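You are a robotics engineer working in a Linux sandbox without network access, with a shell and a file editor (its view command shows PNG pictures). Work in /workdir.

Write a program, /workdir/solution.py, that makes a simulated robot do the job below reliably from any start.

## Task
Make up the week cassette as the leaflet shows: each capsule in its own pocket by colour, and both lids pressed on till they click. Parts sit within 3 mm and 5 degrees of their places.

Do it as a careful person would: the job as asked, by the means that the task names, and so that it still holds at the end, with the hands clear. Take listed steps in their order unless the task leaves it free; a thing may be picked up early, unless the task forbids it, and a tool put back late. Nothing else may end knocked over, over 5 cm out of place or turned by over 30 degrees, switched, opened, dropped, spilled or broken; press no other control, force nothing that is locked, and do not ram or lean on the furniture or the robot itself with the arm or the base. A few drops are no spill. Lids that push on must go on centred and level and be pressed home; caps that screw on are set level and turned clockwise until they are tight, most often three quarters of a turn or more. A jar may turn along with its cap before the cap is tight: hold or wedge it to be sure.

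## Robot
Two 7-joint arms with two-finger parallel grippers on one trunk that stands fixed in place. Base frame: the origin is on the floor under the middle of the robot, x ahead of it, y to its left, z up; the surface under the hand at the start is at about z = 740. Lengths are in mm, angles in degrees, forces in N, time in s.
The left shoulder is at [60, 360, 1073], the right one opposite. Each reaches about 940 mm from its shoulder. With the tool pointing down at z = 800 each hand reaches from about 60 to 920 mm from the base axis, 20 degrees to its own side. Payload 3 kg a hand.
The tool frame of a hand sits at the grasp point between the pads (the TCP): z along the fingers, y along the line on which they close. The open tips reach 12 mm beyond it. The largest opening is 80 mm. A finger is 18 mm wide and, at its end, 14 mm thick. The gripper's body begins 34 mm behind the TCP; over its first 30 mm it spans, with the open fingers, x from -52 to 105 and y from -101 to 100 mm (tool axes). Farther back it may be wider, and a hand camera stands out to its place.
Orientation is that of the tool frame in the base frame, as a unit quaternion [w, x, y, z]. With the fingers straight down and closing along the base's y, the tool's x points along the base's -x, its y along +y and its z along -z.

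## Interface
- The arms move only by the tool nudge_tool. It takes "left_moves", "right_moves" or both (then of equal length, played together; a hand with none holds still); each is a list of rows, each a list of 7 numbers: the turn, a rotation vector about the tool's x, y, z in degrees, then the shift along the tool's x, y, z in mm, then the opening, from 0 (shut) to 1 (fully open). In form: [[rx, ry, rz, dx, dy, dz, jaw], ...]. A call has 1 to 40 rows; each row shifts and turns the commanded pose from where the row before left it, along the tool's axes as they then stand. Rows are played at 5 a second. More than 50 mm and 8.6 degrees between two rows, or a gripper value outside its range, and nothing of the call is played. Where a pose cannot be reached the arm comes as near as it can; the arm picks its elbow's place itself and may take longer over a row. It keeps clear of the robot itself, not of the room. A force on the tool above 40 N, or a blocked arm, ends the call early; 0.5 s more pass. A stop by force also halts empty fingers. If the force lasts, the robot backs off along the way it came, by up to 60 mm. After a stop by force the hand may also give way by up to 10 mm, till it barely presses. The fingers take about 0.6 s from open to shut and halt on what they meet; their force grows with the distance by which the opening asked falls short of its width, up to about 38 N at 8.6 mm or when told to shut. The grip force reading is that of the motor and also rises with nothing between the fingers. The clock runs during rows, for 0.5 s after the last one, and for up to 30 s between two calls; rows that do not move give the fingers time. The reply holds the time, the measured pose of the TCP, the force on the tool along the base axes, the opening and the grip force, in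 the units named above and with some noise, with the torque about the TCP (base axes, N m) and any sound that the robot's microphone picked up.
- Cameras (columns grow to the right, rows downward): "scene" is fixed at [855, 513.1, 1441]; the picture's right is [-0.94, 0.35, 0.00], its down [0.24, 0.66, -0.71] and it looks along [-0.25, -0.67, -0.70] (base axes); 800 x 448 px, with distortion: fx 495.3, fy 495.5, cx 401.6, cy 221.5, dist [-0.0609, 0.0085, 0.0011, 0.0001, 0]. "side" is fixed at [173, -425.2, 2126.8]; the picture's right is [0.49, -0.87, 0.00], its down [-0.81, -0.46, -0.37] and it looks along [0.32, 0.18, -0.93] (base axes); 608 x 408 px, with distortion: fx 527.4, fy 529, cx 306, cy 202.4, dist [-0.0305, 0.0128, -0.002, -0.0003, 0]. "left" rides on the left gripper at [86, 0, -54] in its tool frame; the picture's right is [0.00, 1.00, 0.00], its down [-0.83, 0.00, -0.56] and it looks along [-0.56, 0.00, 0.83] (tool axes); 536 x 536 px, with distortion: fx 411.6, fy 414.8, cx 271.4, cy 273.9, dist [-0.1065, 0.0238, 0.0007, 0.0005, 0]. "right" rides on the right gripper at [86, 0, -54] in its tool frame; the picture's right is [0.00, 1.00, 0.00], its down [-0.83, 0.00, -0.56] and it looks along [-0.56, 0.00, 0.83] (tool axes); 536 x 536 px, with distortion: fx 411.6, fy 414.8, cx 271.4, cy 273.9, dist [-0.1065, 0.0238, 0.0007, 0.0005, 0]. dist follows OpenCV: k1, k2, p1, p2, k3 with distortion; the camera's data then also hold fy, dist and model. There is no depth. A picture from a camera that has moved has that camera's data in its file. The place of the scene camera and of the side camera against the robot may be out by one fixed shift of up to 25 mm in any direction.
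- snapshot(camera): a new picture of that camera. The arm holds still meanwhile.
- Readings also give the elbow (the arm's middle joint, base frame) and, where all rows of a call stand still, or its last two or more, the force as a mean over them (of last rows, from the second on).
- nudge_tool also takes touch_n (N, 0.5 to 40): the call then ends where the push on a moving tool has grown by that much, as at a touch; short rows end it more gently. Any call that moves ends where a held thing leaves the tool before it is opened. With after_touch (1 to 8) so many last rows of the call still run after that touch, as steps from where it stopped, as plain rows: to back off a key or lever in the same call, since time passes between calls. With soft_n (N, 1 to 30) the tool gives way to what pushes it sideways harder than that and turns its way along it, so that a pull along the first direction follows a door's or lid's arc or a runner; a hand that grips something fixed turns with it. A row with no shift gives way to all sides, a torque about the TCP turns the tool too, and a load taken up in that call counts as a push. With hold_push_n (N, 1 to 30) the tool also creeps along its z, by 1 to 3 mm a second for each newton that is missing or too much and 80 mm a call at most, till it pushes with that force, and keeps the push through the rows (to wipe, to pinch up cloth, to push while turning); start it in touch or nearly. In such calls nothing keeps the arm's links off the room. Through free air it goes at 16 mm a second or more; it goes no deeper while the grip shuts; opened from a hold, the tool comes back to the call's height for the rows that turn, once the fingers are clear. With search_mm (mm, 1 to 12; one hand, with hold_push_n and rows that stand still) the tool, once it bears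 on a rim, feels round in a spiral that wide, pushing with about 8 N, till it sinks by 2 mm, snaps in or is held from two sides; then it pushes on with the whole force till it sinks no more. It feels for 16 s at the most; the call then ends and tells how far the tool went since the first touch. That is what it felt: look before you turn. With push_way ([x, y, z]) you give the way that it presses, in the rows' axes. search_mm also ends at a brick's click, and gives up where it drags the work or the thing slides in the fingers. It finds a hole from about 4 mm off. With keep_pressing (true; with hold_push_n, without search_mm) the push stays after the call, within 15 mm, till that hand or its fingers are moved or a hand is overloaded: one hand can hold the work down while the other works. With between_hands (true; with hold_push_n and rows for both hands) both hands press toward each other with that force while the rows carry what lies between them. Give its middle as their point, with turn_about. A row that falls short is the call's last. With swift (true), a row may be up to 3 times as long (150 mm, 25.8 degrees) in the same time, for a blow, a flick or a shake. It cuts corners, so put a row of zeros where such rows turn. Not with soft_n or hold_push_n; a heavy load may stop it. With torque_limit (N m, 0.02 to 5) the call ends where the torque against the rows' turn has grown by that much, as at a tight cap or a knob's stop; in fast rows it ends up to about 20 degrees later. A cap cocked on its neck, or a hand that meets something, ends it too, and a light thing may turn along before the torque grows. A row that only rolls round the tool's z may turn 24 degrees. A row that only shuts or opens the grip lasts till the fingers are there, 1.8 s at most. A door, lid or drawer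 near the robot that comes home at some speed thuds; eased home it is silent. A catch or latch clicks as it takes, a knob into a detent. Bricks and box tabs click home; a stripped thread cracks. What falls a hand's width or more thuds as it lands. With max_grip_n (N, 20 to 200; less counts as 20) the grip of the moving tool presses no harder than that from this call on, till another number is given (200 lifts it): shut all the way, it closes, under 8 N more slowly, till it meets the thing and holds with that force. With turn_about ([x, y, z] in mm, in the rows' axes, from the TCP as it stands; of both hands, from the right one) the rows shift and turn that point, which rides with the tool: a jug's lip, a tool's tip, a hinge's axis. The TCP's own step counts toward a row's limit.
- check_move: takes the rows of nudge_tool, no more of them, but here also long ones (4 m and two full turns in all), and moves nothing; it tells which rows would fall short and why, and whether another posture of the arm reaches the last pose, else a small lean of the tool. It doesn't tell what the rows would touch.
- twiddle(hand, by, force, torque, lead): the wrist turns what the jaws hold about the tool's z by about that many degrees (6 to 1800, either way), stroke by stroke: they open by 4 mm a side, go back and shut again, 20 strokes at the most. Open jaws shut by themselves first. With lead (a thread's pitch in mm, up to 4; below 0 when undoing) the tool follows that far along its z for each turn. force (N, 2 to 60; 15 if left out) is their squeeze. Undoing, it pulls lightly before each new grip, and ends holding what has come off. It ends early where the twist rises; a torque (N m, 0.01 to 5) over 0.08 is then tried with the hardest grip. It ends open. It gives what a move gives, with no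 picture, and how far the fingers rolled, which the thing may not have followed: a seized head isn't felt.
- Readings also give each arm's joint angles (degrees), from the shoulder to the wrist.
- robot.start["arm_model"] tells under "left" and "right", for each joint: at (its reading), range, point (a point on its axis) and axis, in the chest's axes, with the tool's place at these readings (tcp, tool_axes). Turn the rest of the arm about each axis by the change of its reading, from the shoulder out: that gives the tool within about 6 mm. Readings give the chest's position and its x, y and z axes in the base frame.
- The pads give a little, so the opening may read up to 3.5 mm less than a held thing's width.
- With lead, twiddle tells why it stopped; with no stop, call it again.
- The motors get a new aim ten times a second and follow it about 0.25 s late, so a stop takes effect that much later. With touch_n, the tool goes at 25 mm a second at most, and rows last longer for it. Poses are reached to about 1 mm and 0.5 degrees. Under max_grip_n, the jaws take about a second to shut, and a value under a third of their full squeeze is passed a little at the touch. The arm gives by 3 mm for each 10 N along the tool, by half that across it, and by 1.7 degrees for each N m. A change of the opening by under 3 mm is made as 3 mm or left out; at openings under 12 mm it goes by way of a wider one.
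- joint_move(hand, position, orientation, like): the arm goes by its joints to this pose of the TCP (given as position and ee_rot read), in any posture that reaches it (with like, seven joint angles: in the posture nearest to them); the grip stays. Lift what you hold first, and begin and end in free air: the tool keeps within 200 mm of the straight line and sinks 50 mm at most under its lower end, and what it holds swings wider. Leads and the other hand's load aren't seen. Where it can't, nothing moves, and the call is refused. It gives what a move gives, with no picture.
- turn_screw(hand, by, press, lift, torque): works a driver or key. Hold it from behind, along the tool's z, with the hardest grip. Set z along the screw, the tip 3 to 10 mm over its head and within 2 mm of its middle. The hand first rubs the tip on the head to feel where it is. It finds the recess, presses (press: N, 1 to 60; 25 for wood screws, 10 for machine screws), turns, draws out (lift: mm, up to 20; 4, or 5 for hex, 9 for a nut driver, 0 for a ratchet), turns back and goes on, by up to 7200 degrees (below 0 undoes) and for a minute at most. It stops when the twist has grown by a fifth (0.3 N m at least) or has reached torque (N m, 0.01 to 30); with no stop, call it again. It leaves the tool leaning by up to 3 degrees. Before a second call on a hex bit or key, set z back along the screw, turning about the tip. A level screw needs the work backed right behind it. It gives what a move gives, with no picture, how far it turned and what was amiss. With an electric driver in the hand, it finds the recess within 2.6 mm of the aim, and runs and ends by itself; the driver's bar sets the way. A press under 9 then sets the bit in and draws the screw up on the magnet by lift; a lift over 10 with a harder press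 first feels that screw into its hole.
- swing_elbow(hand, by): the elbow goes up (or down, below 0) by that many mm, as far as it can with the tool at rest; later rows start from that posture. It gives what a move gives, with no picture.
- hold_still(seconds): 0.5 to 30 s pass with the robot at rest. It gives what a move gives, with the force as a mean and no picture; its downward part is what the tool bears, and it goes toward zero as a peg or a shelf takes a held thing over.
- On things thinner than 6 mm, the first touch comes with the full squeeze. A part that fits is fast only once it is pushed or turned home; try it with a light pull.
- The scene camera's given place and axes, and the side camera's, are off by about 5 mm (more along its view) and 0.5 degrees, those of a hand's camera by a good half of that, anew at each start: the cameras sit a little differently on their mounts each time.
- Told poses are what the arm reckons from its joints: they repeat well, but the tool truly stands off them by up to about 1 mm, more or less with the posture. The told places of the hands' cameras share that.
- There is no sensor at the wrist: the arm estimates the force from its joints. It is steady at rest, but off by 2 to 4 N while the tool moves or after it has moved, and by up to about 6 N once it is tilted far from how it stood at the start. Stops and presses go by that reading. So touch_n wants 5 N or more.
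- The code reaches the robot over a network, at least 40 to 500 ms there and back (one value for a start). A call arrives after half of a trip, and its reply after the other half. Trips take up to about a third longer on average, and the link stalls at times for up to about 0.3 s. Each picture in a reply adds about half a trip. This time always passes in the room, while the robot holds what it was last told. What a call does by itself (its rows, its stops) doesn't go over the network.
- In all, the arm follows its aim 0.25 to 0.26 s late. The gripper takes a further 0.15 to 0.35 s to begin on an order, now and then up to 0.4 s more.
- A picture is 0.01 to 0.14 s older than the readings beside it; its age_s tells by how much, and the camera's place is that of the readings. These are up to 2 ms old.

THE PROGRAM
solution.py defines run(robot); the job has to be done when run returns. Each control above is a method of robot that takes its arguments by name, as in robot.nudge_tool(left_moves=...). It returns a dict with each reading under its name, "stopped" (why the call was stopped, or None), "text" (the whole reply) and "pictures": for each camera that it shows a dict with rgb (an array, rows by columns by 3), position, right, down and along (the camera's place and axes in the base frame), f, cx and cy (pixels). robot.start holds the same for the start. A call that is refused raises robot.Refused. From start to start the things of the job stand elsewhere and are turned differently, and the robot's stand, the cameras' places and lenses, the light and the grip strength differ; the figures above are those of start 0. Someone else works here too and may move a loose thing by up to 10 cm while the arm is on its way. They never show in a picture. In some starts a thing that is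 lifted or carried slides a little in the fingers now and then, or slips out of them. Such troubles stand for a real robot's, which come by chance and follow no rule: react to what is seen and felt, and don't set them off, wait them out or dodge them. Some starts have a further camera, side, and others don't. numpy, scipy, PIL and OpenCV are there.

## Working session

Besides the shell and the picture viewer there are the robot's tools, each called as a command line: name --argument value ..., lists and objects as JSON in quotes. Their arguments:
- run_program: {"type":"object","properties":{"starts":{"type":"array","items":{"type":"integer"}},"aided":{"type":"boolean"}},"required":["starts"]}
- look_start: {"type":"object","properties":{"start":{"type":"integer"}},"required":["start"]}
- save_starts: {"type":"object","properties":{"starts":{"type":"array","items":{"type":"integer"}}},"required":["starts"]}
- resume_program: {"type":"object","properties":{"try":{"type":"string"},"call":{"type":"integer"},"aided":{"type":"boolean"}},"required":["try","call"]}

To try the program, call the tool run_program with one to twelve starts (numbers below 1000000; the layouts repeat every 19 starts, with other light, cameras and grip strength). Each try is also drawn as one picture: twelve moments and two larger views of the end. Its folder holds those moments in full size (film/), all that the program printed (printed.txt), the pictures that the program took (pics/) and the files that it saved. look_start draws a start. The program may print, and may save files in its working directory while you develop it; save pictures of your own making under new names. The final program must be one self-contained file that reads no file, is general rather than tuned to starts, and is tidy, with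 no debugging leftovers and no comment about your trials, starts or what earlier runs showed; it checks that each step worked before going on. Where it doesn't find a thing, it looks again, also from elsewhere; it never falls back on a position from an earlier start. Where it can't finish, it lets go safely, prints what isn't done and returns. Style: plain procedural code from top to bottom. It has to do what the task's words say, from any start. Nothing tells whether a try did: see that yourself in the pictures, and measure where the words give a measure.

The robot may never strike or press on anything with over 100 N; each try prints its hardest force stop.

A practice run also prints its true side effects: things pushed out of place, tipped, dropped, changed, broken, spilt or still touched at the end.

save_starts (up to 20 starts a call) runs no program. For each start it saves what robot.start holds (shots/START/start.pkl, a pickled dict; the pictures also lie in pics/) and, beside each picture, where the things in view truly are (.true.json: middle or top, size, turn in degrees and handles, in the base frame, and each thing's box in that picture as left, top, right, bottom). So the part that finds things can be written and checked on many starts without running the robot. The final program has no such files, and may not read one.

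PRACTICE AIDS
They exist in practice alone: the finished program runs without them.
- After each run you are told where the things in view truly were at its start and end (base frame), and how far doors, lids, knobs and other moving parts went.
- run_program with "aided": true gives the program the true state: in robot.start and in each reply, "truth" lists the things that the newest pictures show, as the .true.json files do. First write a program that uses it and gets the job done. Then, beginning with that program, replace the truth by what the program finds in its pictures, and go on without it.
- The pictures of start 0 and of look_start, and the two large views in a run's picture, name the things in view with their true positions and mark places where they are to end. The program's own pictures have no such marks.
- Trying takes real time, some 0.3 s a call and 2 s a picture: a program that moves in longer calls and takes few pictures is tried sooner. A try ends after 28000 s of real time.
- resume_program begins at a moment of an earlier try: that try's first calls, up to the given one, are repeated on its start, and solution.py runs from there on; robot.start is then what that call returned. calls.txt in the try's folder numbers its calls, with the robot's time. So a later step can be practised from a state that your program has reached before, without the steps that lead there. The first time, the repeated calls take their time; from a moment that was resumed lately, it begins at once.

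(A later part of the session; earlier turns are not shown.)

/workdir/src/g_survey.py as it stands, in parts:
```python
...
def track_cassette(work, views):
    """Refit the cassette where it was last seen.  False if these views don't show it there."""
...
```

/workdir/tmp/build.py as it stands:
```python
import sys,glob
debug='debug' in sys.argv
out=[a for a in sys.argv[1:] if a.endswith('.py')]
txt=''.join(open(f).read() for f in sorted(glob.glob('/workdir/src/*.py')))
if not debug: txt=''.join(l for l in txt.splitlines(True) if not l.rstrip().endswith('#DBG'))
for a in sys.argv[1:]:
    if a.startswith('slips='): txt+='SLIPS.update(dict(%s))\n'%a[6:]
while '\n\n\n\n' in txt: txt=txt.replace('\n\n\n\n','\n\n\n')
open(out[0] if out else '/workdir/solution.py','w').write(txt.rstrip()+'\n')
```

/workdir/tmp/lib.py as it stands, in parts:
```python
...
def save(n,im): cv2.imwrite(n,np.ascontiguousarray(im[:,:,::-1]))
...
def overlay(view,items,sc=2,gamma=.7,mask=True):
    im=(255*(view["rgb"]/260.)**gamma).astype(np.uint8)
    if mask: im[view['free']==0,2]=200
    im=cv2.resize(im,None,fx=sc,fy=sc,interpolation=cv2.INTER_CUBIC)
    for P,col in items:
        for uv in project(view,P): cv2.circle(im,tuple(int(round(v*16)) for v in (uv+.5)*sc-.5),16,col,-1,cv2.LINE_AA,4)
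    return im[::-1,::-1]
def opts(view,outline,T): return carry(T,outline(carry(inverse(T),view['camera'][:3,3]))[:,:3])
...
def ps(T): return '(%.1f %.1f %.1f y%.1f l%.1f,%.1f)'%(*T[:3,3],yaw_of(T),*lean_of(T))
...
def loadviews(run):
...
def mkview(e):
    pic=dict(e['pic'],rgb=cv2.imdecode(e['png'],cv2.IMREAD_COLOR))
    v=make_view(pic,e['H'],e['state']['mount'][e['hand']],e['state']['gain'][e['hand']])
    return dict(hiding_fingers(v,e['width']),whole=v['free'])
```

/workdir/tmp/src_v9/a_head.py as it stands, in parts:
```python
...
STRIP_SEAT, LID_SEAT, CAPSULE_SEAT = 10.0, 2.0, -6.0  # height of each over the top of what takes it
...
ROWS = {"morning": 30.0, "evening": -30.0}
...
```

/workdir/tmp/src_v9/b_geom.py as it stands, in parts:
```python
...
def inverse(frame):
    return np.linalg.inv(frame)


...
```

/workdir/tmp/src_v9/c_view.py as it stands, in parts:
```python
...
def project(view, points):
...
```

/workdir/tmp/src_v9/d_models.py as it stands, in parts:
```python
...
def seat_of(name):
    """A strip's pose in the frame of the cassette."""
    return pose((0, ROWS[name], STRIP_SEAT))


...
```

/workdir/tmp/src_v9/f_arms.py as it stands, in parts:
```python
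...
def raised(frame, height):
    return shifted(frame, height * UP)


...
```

View /workdir/runs/036_start85/film.png

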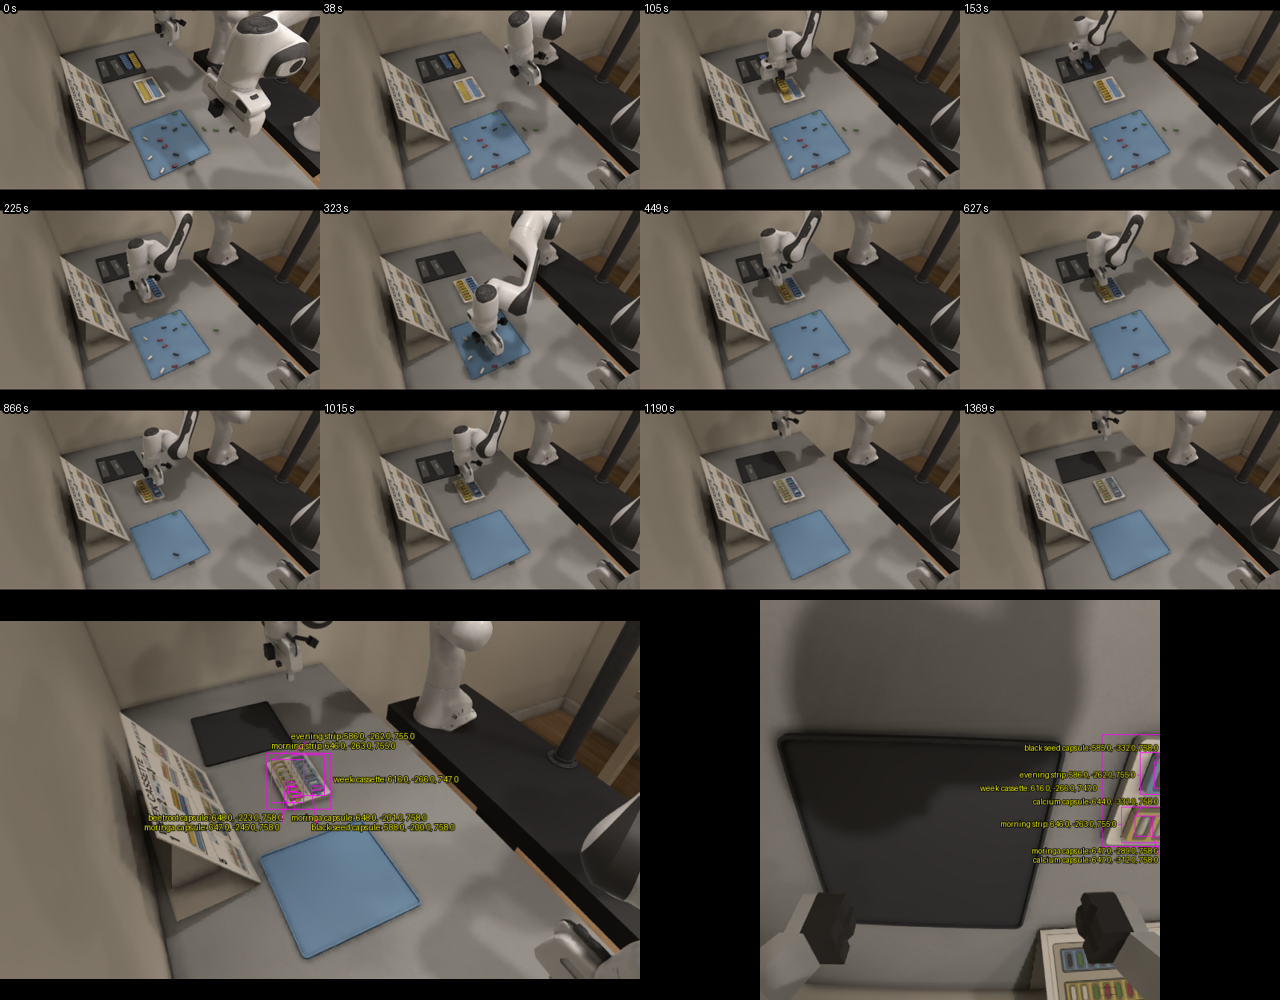

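```bash
cd /workdir && sed -n '/=== lids/,$p' runs/036_start79/log.txt | cut -c1-170 | grep -vE "skew|cassette \(|^stopped" | sed -E 's/( +#[0-9]+){3,}/ #../'; grep -A8 "=== pocket morning 6" runs/036_start85/log.txt | cut -c1-330 | sed -E 's/( +#[0-9]+){3,}/ #../'; grep "final lid" runs/036_start7[79]/log.txt runs/036_start82/log.txt | cut -c1-60
```

```text
=== lids 720.9
   #88 part (707.9 -504.5 748.6 y89.0 l1.6,0.0) 1.06 
   #89 part (707.0 -504.6 751.2 y88.3 l-0.0,0.9) 1.02 
settle 1.03 0.17
grasp (-1.0 -0.1 0.8 y-0.1 l-0.1,0.0)
   #90 held (2.0 0.0 -15.7 y0.0 l0.0,-0.0) 0.89 (0.6 -0.3 -15.1 y-0.5 l-0.3,-0.3) 0.95
   #91 held (2.0 0.0 -15.7 y0.0 l0.0,-0.0) 0.94 (0.9 -0.0 -14.9 y-0.2 l-0.1,-0.3) 0.98
   #92 held (2.0 0.0 -15.7 y0.0 l0.0,-0.0) 0.85 (0.6 0.0 -14.1 y-0.5 l-0.2,0.2) 1.0
strip under lid (-0.5 0.2 -0.2 y-0.3 l0.0,-0.0) 0.96 
settle 0.83 0.54
lowered (0.2 -0.1 2.0 y-0.1 l-0.2,0.1) [0.3, -0.2, 1.6] 
settle 0.94 0.34
lowered (-0.8 0.1 2.0 y-0.0 l-0.2,-0.1) [-2.1, -2.3, 0.4] 
lowered (0.4 -0.4 1.9 y-0.0 l-0.2,-0.1) [0.6, 1.0, 0.2] 
settle 0.61 0.19
lowered (0.6 -0.5 1.7 y-0.0 l-0.2,-0.1) [-0.8, 0.1, 0.1] 
heard snap
pressed 7.6 1.3 [-6.0, -3.3, 15.6] 
eased 1.2 [0.3, -0.9, 2.3] 
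opened 
   #93 part (777.9 -506.5 748.9 y88.9 l1.4,-0.2) 1.06 
   #94 part (777.5 -504.5 749.5 y88.8 l1.0,-1.8) 1.03 
grasp (-0.3 -0.1 0.8 y0.1 l0.1,-0.0)
   #95 held (1.2 0.0 -15.7 y0.0 l0.0,0.0) 0.73 (-2.1 0.2 -13.1 y-0.2 l0.8,0.6) 0.95
   #96 held (-2.1 0.2 -13.1 y-0.2 l0.8,0.6) 0.66 (0.5 0.3 -19.2 y-1.3 l0.6,-6.0) 0.93
   #97 held (0.5 0.3 -19.2 y-1.3 l0.6,-6.0) 0.84 (0.6 1.1 -20.4 y-1.5 l1.4,-2.4) 0.86
strip under lid (0.8 0.3 0.2 y-0.1 l-0.0,-0.0) 0.91 
settle 0.43 0.31
lowered (0.1 -0.3 5.5 y-0.2 l0.1,-0.2) [-0.4, -1.1, -0.2] 
settle 1.02 0.45
lowered (1.0 -0.8 5.4 y0.2 l0.1,0.3) [0.1, -0.6, 1.8] 
settle 0.97 0.17
lowered (0.3 -0.3 5.6 y0.0 l0.1,-0.2) [-0.6, 0.9, -0.1] 
settle 0.37 0.36
lowered (0.1 -0.9 5.3 y-0.2 l0.2,-0.1) [-0.5, -1.4, 1.9] 
lowered (0.0 -0.8 5.6 y-0.2 l0.1,-0.2) [1.5, -0.3, -0.4] 
settle 1.01 0.33
lowered (-0.3 0.1 5.2 y-0.0 l-0.1,-0.3) [0.1, -0.8, 0.3] 
settle 1.31 0.33
lowered (0.5 -0.0 5.7 y-0.0 l-0.2,-0.3) [0.0, -0.6, -0.4] 
settle 0.98 0.17
lowered (-0.3 0.3 5.3 y-0.0 l0.0,0.2) [0.5, 0.2, -0.6] 
lowered (0.2 -0.4 5.3 y-0.0 l-0.1,-0.1) [0.0, -1.0, -1.0] 
SET ASIDE (480.0 -120.0 747.5 y0.0 l0.0,0.0)
settle 0.72 0.18
  stroke right (0.1 0.2 -0.8 y0.1 l0.1,-0.0) -0.8 [-0.1, -0.9, 0.1] -> -0.8 [0.9, 3.6, 3.9]
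settle 0.53 0.16
  stroke right (0.3 0.3 -0.4 y-0.2 l0.0,0.0) -0.5 [-0.2, -0.4, 3.5] -> -0.0 [0.7, 4.2, 4.6]
off goal right (611.0 -196.4 810.0 y-9.2 l-19.5,3.1) (610.6 -199.6 807.6 y-9.4 l-19.7,3.2) [28.1, 32.9, -8.4, 113.2, -17.8, 45.8, 43.9]
settle 0.96 0.41
  stroke right (0.4 -0.2 -0.5 y0.3 l-0.2,0.1) -0.4 [0.8, -0.4, 2.2] -> 0.1 [0.3, 4.1, 4.5]
   #108 part (477.6 -120.3 748.8 y-0.1 l1.4,-1.6) 1.05 
   #109 part (477.5 -120.1 748.6 y-0.1 l-1.0,-1.3) 1.03 
settle 0.56 0.47
grasp (0.4 -0.0 0.2 y-0.2 l0.4,0.1)
   #110 held (0.6 0.0 -15.1 y0.0 l0.0,-0.1) 0.87 (0.9 0.2 -15.9 y-0.2 l0.4,0.8) 0.94
   #111 held (0.6 0.0 -15.1 y0.0 l0.0,-0.1) 0.92 (0.9 0.4 -15.0 y-0.0 l0.2,0.7) 0.92
   #112 held (0.6 0.0 -15.1 y0.0 l0.0,-0.1) 0.83 (1.4 0.3 -15.7 y-0.1 l0.3,1.0) 0.97
strip under lid (0.6 0.6 0.1 y-0.1 l-0.0,-0.0) 0.93 
lowered (0.4 -0.1 0.8 y-0.2 l0.0,-0.2) [-0.2, -1.0, 0.9] 
lowered (0.0 -0.1 1.0 y-0.2 l0.0,-0.2) [-0.6, 0.4, 1.2] 
settle 0.79 0.3
lowered (1.0 -0.2 4.8 y0.0 l-0.3,-0.6) [-0.8, -0.8, -1.0] 
settle 0.9 0.34
lowered (0.1 -0.1 0.8 y0.3 l-0.1,0.2) [-0.6, -1.5, 1.4] 
heard snap
pressed 5.7 1.4 [-5.9, -3.9, 12.1] 
eased 1.3 [-3.2, -1.4, 3.0] 
opened 
   #113 final lid morning (-0.8 -0.9 3.7 y0.2 l1.2,0.8) 0.79
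   #114 final lid evening (1.0 -2.1 6.1 y-1.0 l-0.2,-1.4) 0.76
=== pocket morning 6 444.6
   #48 MISHAP
 #.. lids 1.07(803.2 -571.5 751.6 y87.7 l0.0,2.8) 0.83(721.4 -550.5 750.2 y93.4 l-0.7,5.8) 0.54(721.8 -446.7 751.0 y5.5 l0.9,0.5)
parts (616.2 -266.5 754.4 y-91.4 l0.1,-0.1) mat (665.7 73.8 748.2 y0.1 l0.0,-0.0) (803.2 -571.5 751.6 y87.7 l0.0,2.8) (721.4 -550.5 750.2 y93.4 l-0.7,5.8)
capsules bla[613  40] bla[656   8] bla[626 216] bla[669 155] gre[567 -45] red[698 198] whi[753 192] whi[777 121]
   #58 cassette (616.1 -265.9 754.5 y-91.4 l0.0,0.0) 1.0 0.44 pol 0.98 first 1.97 
  pocket morning 0 [-0.39  0.   -0.82] -0.75 green R[]
  pocket morning 1 [0.98 0.   0.12] -0.76 red R[]
  pocket morning 2 [-0.39  0.   -0.82] -0.68 green R[]
runs/036_start77/log.txt:   #102 final lid morning (-0.1 1.8
runs/036_start77/log.txt:   #103 final lid evening (-0.4 2.1
runs/036_start79/log.txt:   #113 final lid morning (-0.8 -0.
runs/036_start79/log.txt:   #114 final lid evening (1.0 -2.1
runs/036_start82/log.txt:   #99 final lid morning (-0.3 1.7 
runs/036_start82/log.txt:   #100 final lid evening (-1.3 -0.
```

```bash
cd /workdir && cat > tmp/t_fl.py <<'EOF'
exec(open('/workdir/tmp/lib.py').read())
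ims=[]
for run,ns in (('036_start77',(102,103)),('036_start79',(113,114)),('036_start82',(99,100))):
    E=loadviews(run)
    for n,name in zip(ns,ROWS):
        v=mkview(E[n]); seat=E[n]['state']['cassette']@seat_of(name)
        P=opts(v,lid_outline,raised(seat,LID_SEAT))[::3]
        im=overlay(v,[(P,(255,0,0))],sc=1,mask=False)
        ims.append(np.ascontiguousarray(im))
save('tmp/o.png',np.vstack([np.hstack(ims[0::2]),np.hstack(ims[1::2])]))
EOF
python3 tmp/t_fl.py
```

```text
(no output)
```

View /workdir/tmp/o.png

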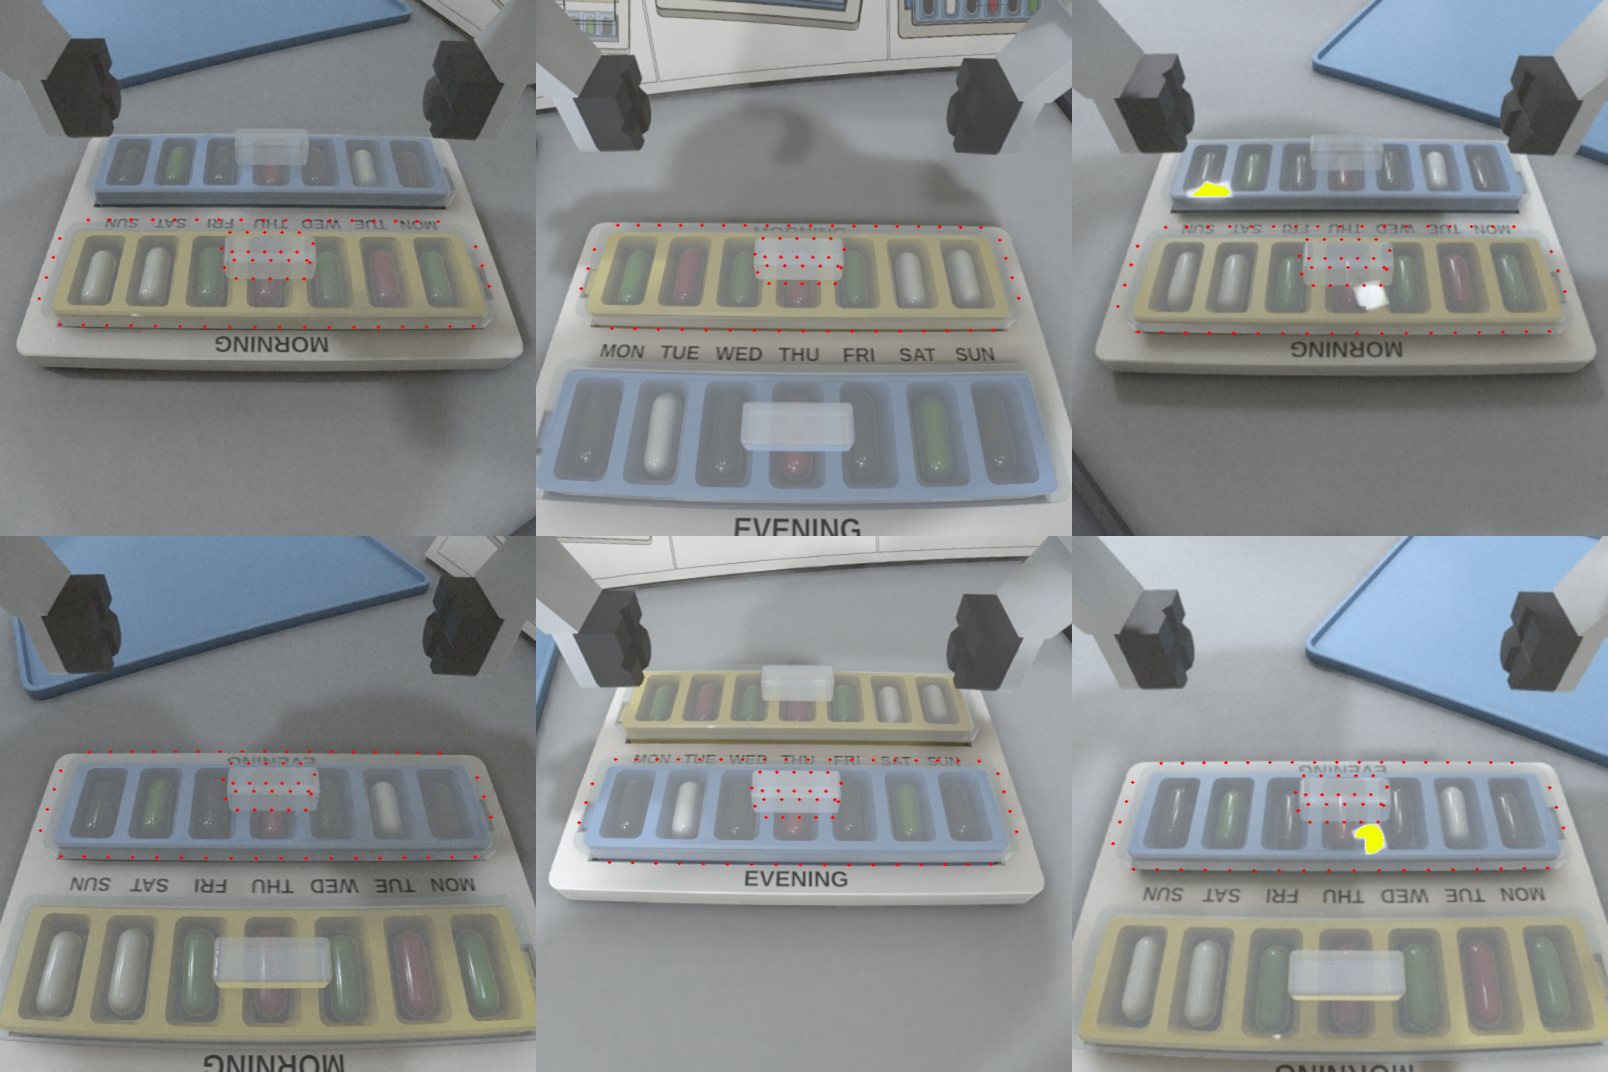

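```bash
cd /workdir && grep "final lid" runs/036_start85/log.txt | cut -c1-80; for n in 77 82 85; do grep -E "lowered|pressed|eased|strip under" runs/036_start$n/log.txt | tail -8 | cut -c1-90; done; cat > tmp/t_fl.py <<'EOF'
exec(open('/workdir/tmp/lib.py').read())
import re
ims=[]
for run in ('036_start77','036_start82','036_start85'):
    E=loadviews(run); n=max(E)-1; name='morning'
    v=mkview(E[n]); K=E[n]['state']['cassette']; work=dict(E[n]['state']); work['cassette']=K
    ok=track_cassette(work,[v]); print(run,ok,ps(inverse(K)@work['cassette']))
    seat=work['cassette']@seat_of(name)
    P=opts(v,lid_outline,raised(seat,LID_SEAT))[::2]; S=opts(v,strip_outline,seat)[::2]
    im=overlay(v,[(P,(255,0,0)),(S,(0,0,255))],sc=3,mask=False,gamma=1)
    c=(np.array([536,536])-project(v,seat[:3,3]))*3
    ims.append(np.ascontiguousarray(im[int(c[1])-170:int(c[1])+200,40:1570]))
save('tmp/o.png',np.vstack(ims))
EOF
python3 tmp/t_fl.py
```

```text
   #141 final lid morning (1.1 1.0 0.8 y0.2 l0.8,0.3) 0.82
   #142 final lid evening (1.0 1.5 -0.0 y0.5 l1.3,1.2) 0.79
strip under lid (0.1 -0.3 0.1 y-0.1 l0.0,-0.0) 0.98 
lowered (-0.1 0.1 0.5 y0.2 l-0.0,0.1) [0.8, 1.5, 1.3] 
pressed 13.3 4.1 [-7.0, -4.3, 24.2] 
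eased 4.0 [1.8, 0.0, 4.4] 
strip under lid (0.1 0.0 0.0 y-0.1 l0.0,-0.0) 0.96 
lowered (-0.1 -0.1 0.1 y-0.0 l-0.4,0.3) [0.6, 0.9, 0.2] 
pressed 15.2 3.7 [-9.5, -4.2, 25.7] 
eased 3.5 [-0.4, 0.1, 3.1] 
lowered (0.1 -0.3 1.5 y-0.2 l0.1,0.0) [-2.0, -0.7, 0.3] 
lowered (-0.5 0.4 1.4 y-0.1 l0.0,-0.2) [-2.7, 0.0, 0.9] 
pressed 7.6 1.4 [-8.9, -1.9, 14.6] 
eased 1.3 [-3.3, -0.2, 2.8] 
strip under lid (-0.1 -0.1 -0.2 y-0.2 l-0.0,-0.0) 0.98 
lowered (0.3 0.2 -0.2 y0.2 l0.1,-0.1) [-1.5, -1.0, -0.1] 
pressed 7.6 1.3 [-8.6, -5.0, 14.8] 
eased 1.2 [-1.9, -2.0, 1.9] 
strip under lid (-0.3 0.1 -0.1 y-0.1 l0.0,-0.0) 0.94 
lowered (0.3 -0.5 0.1 y0.0 l0.2,-0.1) [0.0, -1.2, 2.0] 
pressed 9.5 1.1 [-6.4, -0.2, 21.3] 
eased 0.9 [1.0, 1.3, 2.3] 
strip under lid (0.5 0.3 0.2 y-0.0 l-0.0,-0.0) 0.95 
lowered (-0.0 0.1 1.1 y0.2 l-0.2,-0.0) [-0.6, -1.1, 0.8] 
pressed 11.4 1.5 [-6.6, -3.0, 22.9] 
eased 1.3 [-0.5, -1.6, 2.7] 
036_start77 True (-1.5 0.8 -0.4 y-0.6 l0.0,0.0)
036_start82 True (-1.5 0.2 -0.8 y-0.4 l0.0,0.0)
036_start85 True (1.2 -0.4 0.6 y-0.1 l0.0,0.0)
```

View /workdir/tmp/o.png

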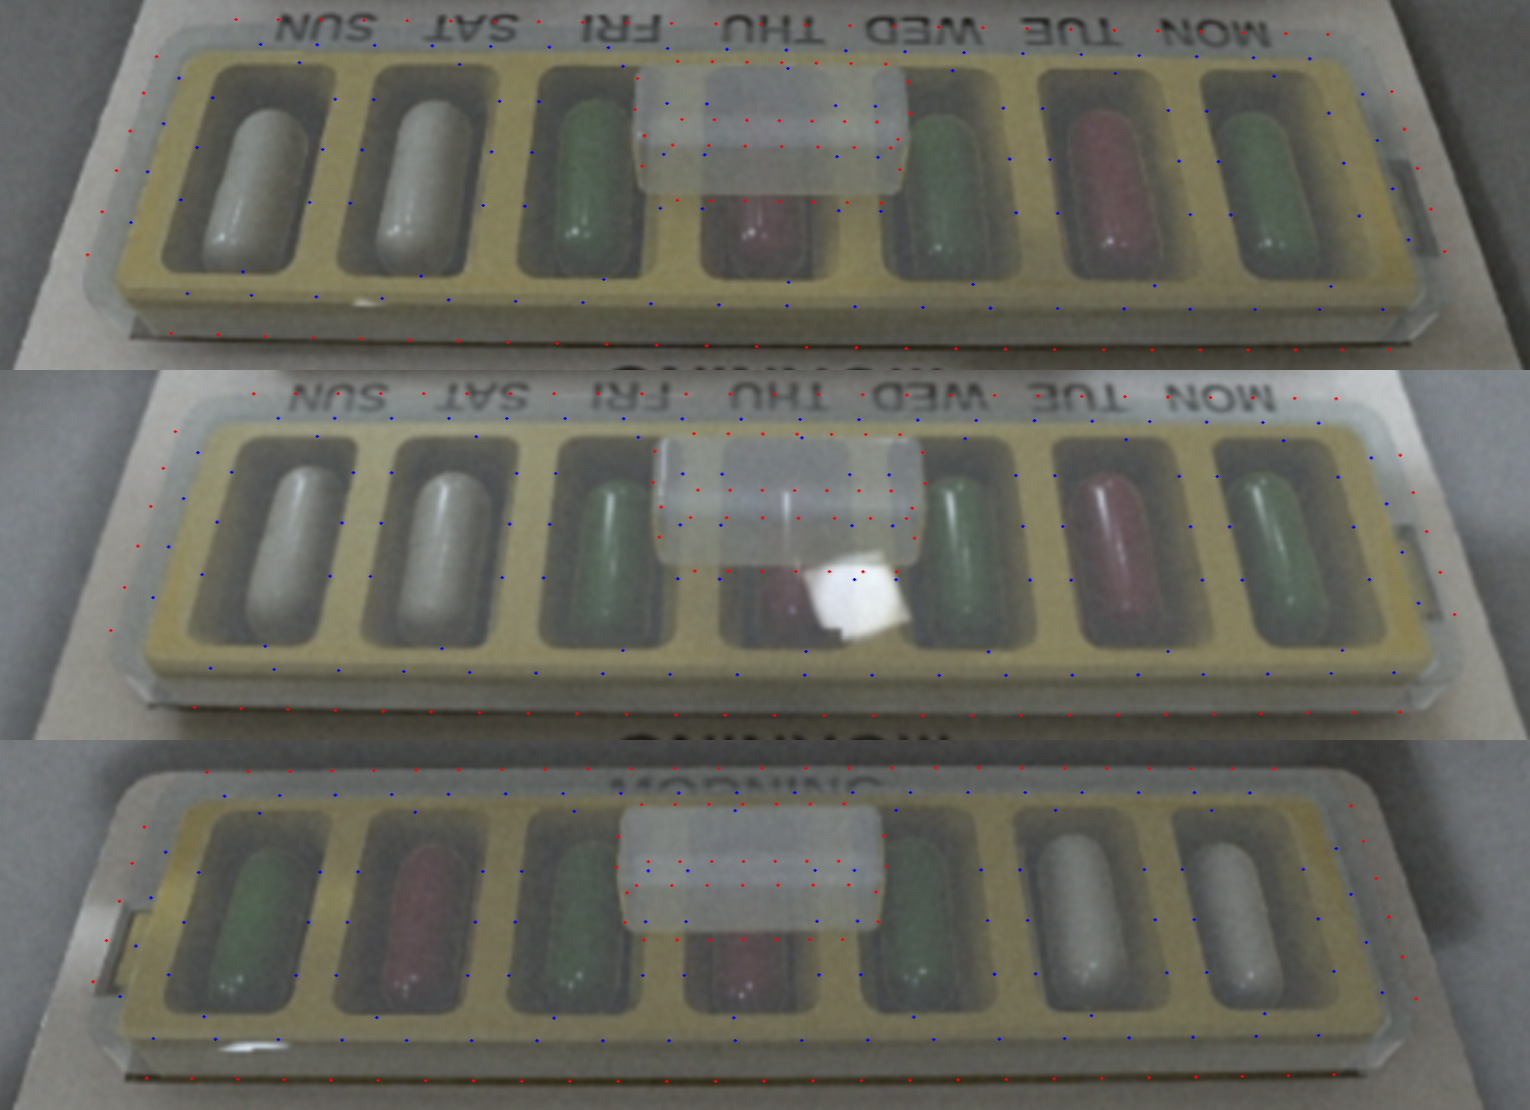

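```bash
cd /workdir && python3 tmp/build.py tmp/final.py && cat > tmp/lint.py <<'EOF'
import ast,sys,collections
src=open(sys.argv[1]).read(); T=ast.parse(src)
loads=collections.Counter(n.id for n in ast.walk(T) if isinstance(n,ast.Name) and isinstance(n.ctx,ast.Load))
top=set()
for n in T.body:
    if isinstance(n,ast.FunctionDef): top.add(n.name)
    if isinstance(n,ast.Assign): top|={m.id for t in n.targets for m in ast.walk(t) if isinstance(m,ast.Name)}
print('unused top',[t for t in top if not loads[t]])
import builtins
for f in [n for n in T.body if isinstance(n,ast.FunctionDef)]:
    L={n.id for n in ast.walk(f) if isinstance(n,ast.Name) and isinstance(n.ctx,ast.Load)}
    S={n.id for n in ast.walk(f) if isinstance(n,ast.Name) and isinstance(n.ctx,ast.Store)}|{a.arg for n in ast.walk(f) if isinstance(n,ast.arguments) for a in n.args+n.kwonlyargs+[x for x in (n.vararg,n.kwarg) if x]}|{n.name for n in ast.walk(f) if isinstance(n,(ast.FunctionDef,ast.ExceptHandler)) and n is not f}
    if S-L-{'_'}: print('unused in',f.name,S-L-{'_'})
    u=L-S-top-set(dir(builtins))-{'np','cv2','Rotation'}
    if u: print('UNDEFINED in',f.name,u)
    if S&top: print('shadows in',f.name,S&top)
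lines=src.splitlines(); print(len(lines),'lines;',sum(len(l)>120 for l in lines),'over 120')
if len(sys.argv)>2:
    for i,l in enumerate(lines):
        if len(l)>120: print(i+1,len(l),l)
EOF
python3 tmp/lint.py tmp/final.py long; grep -h "left the tool" runs/0[23]*/log.txt | sed -E 's/.*\(([-0-9.]+) ([-0-9.]+) ([0-9]+)\.[0-9] y.*/\3/' | sort -n | uniq -c | tr '\n' ' '; for f in runs/0[23]*/log.txt; do awk '/^=== /{s=$2} /left the tool/{print s}' $f; done | sort | uniq -c
```

```text
unused top ['run']
shadows in beside {'outward'}
shadows in box_outline {'silhouette'}
unused in drawing_outline {'eye'}
unused in find_mount {'eye'}
shadows in find_mount {'outward'}
unused in carry_over {'attempt'}
unused in lower_strip {'attempt'}
unused in press_lid {'share'}
unused in pick_capsule {'depth'}
unused in drop_in {'attempt'}
unused in view_pocket {'attempt'}
unused in straighten {'stroke'}
unused in fill_pocket {'attempt'}
1803 lines; 22 over 120
35 126 HAND_HULL = np.vstack([np.linspace(HAND_CORNERS[:-1], HAND_CORNERS[1:], 6).reshape(-1, 3) * (1, side, 1) for side in (1, -1)])
197 122     strength = np.linalg.norm(profile[:, 4:] - profile[:, :-4], axis=2) / (np.abs(profile).mean(axis=(1, 2))[:, None] + 8)
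220 124             offset, slope, seen, found = find_edges(view, carry(frame, edges[:, :3]), edges[:, 3:] @ frame[:3, :3].T, reach)
450 124     tab, *flanks = [colour_at([view], carry(strip, grid((-86, -85, -84), y + np.arange(-2, 3), -13))) for y in (0, 13, -13)]
454 125     return abs(warmth[1] - warmth[0]) < abs(warmth[1] - warmth[2]) or (warmth[1] - warmth[2]) / (warmth[0] - warmth[2]) > 0.4
675 121     near = np.abs(np.einsum("tpi,ti->tp", points - trios[:, :1], normals)) < 2 * np.linalg.norm(normals, axis=1)[:, None]
881 122     view = make_view(picture, camera_pose(picture) @ inverse(work["told"][hand]), work["mount"][hand], work["gain"][hand])
975 123     for key, found in (("cassette", find_cassette(views, WORK_AREA, work["seated"])), ("mat", find_mat(views, WORK_AREA))):
1074 125     travel(work, hand, min(stands, key=lambda stand: strain(work, hand, stand) + gap(stand, hand_pose(work, hand))[0] / 100))
1115 137     starts = [pose((x, 0, z), 0, (0, tip)) @ held for tip in (0, 4, -4, 8, -8, 14, -14) for x, z in ((0, 0), (0, -4), (4, -2), (-4, -2))]
1145 132         options.append((gap(here, way[0])[0] + 30 * crowding + sum(min(40 * strain(work, hand, frame), 500) for frame in way), way))
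1265 122             hand = min(SIDES, key=lambda hand: min(100, strain(work, hand, easiest(work, hand, strip))) + SIDES[hand] * 5)
1357 122     """The pose of a loose lid from close by, or None; where it is not quite at the guess, the view is searched for it."""
1391 121     """Go on till a lid has clicked on a strip; after each mishap the table and the open pockets are looked over anew."""
1442 128     misses = [yaw_of(miss) for other, miss in work["misses"] if other == hand and np.linalg.norm(miss[:2, 3] - centre[:2]) < 12]
1443 132     along_walls = [wrap(yaw_of(work[key]) + side - yaw_of(capsule["pose"]), 180) for key in ("mat", "cassette") for side in (0, 90)]
1539 125     if not (holds_capsule(work, hand) and rise(work, hand, max(TABLE + 55, grasp[2, 3] + 20)) and holds_capsule(work, hand)):
1559 121     reach = np.max([np.linalg.norm((spots - shoulder)[:, :2], axis=1) for shoulder in work["shoulder"].values()], axis=0)
1605 125         if cost == np.inf or not move(work, hand, *way_round(work, hand, raised(goal, 22))) or not holds_capsule(work, hand):
1657 128     frame, _, _ = fit_outline([view], capsule_outline, raised(pocket, CAPSULE_SEAT), (2, 1, 0.1, 0.01, 0.01, 0.01), (3, 1.5, 1))
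1667 124             frame = pocket @ pose((0, 6.5 * side, -3), 0, (-20 * side, 0)) @ pose((0, -FINGER_THICKNESS * side, FINGER_TIP))
1697 122                 cost = plan_grasp(work, hand, capsule)[0] + (filling[hand] if direct else 12) + 2 * (hand != work["busy"])
      1 790       4 791       2 792       2 793       2 804       4 805       2 806       1 
      8 lids
      8 strip
```

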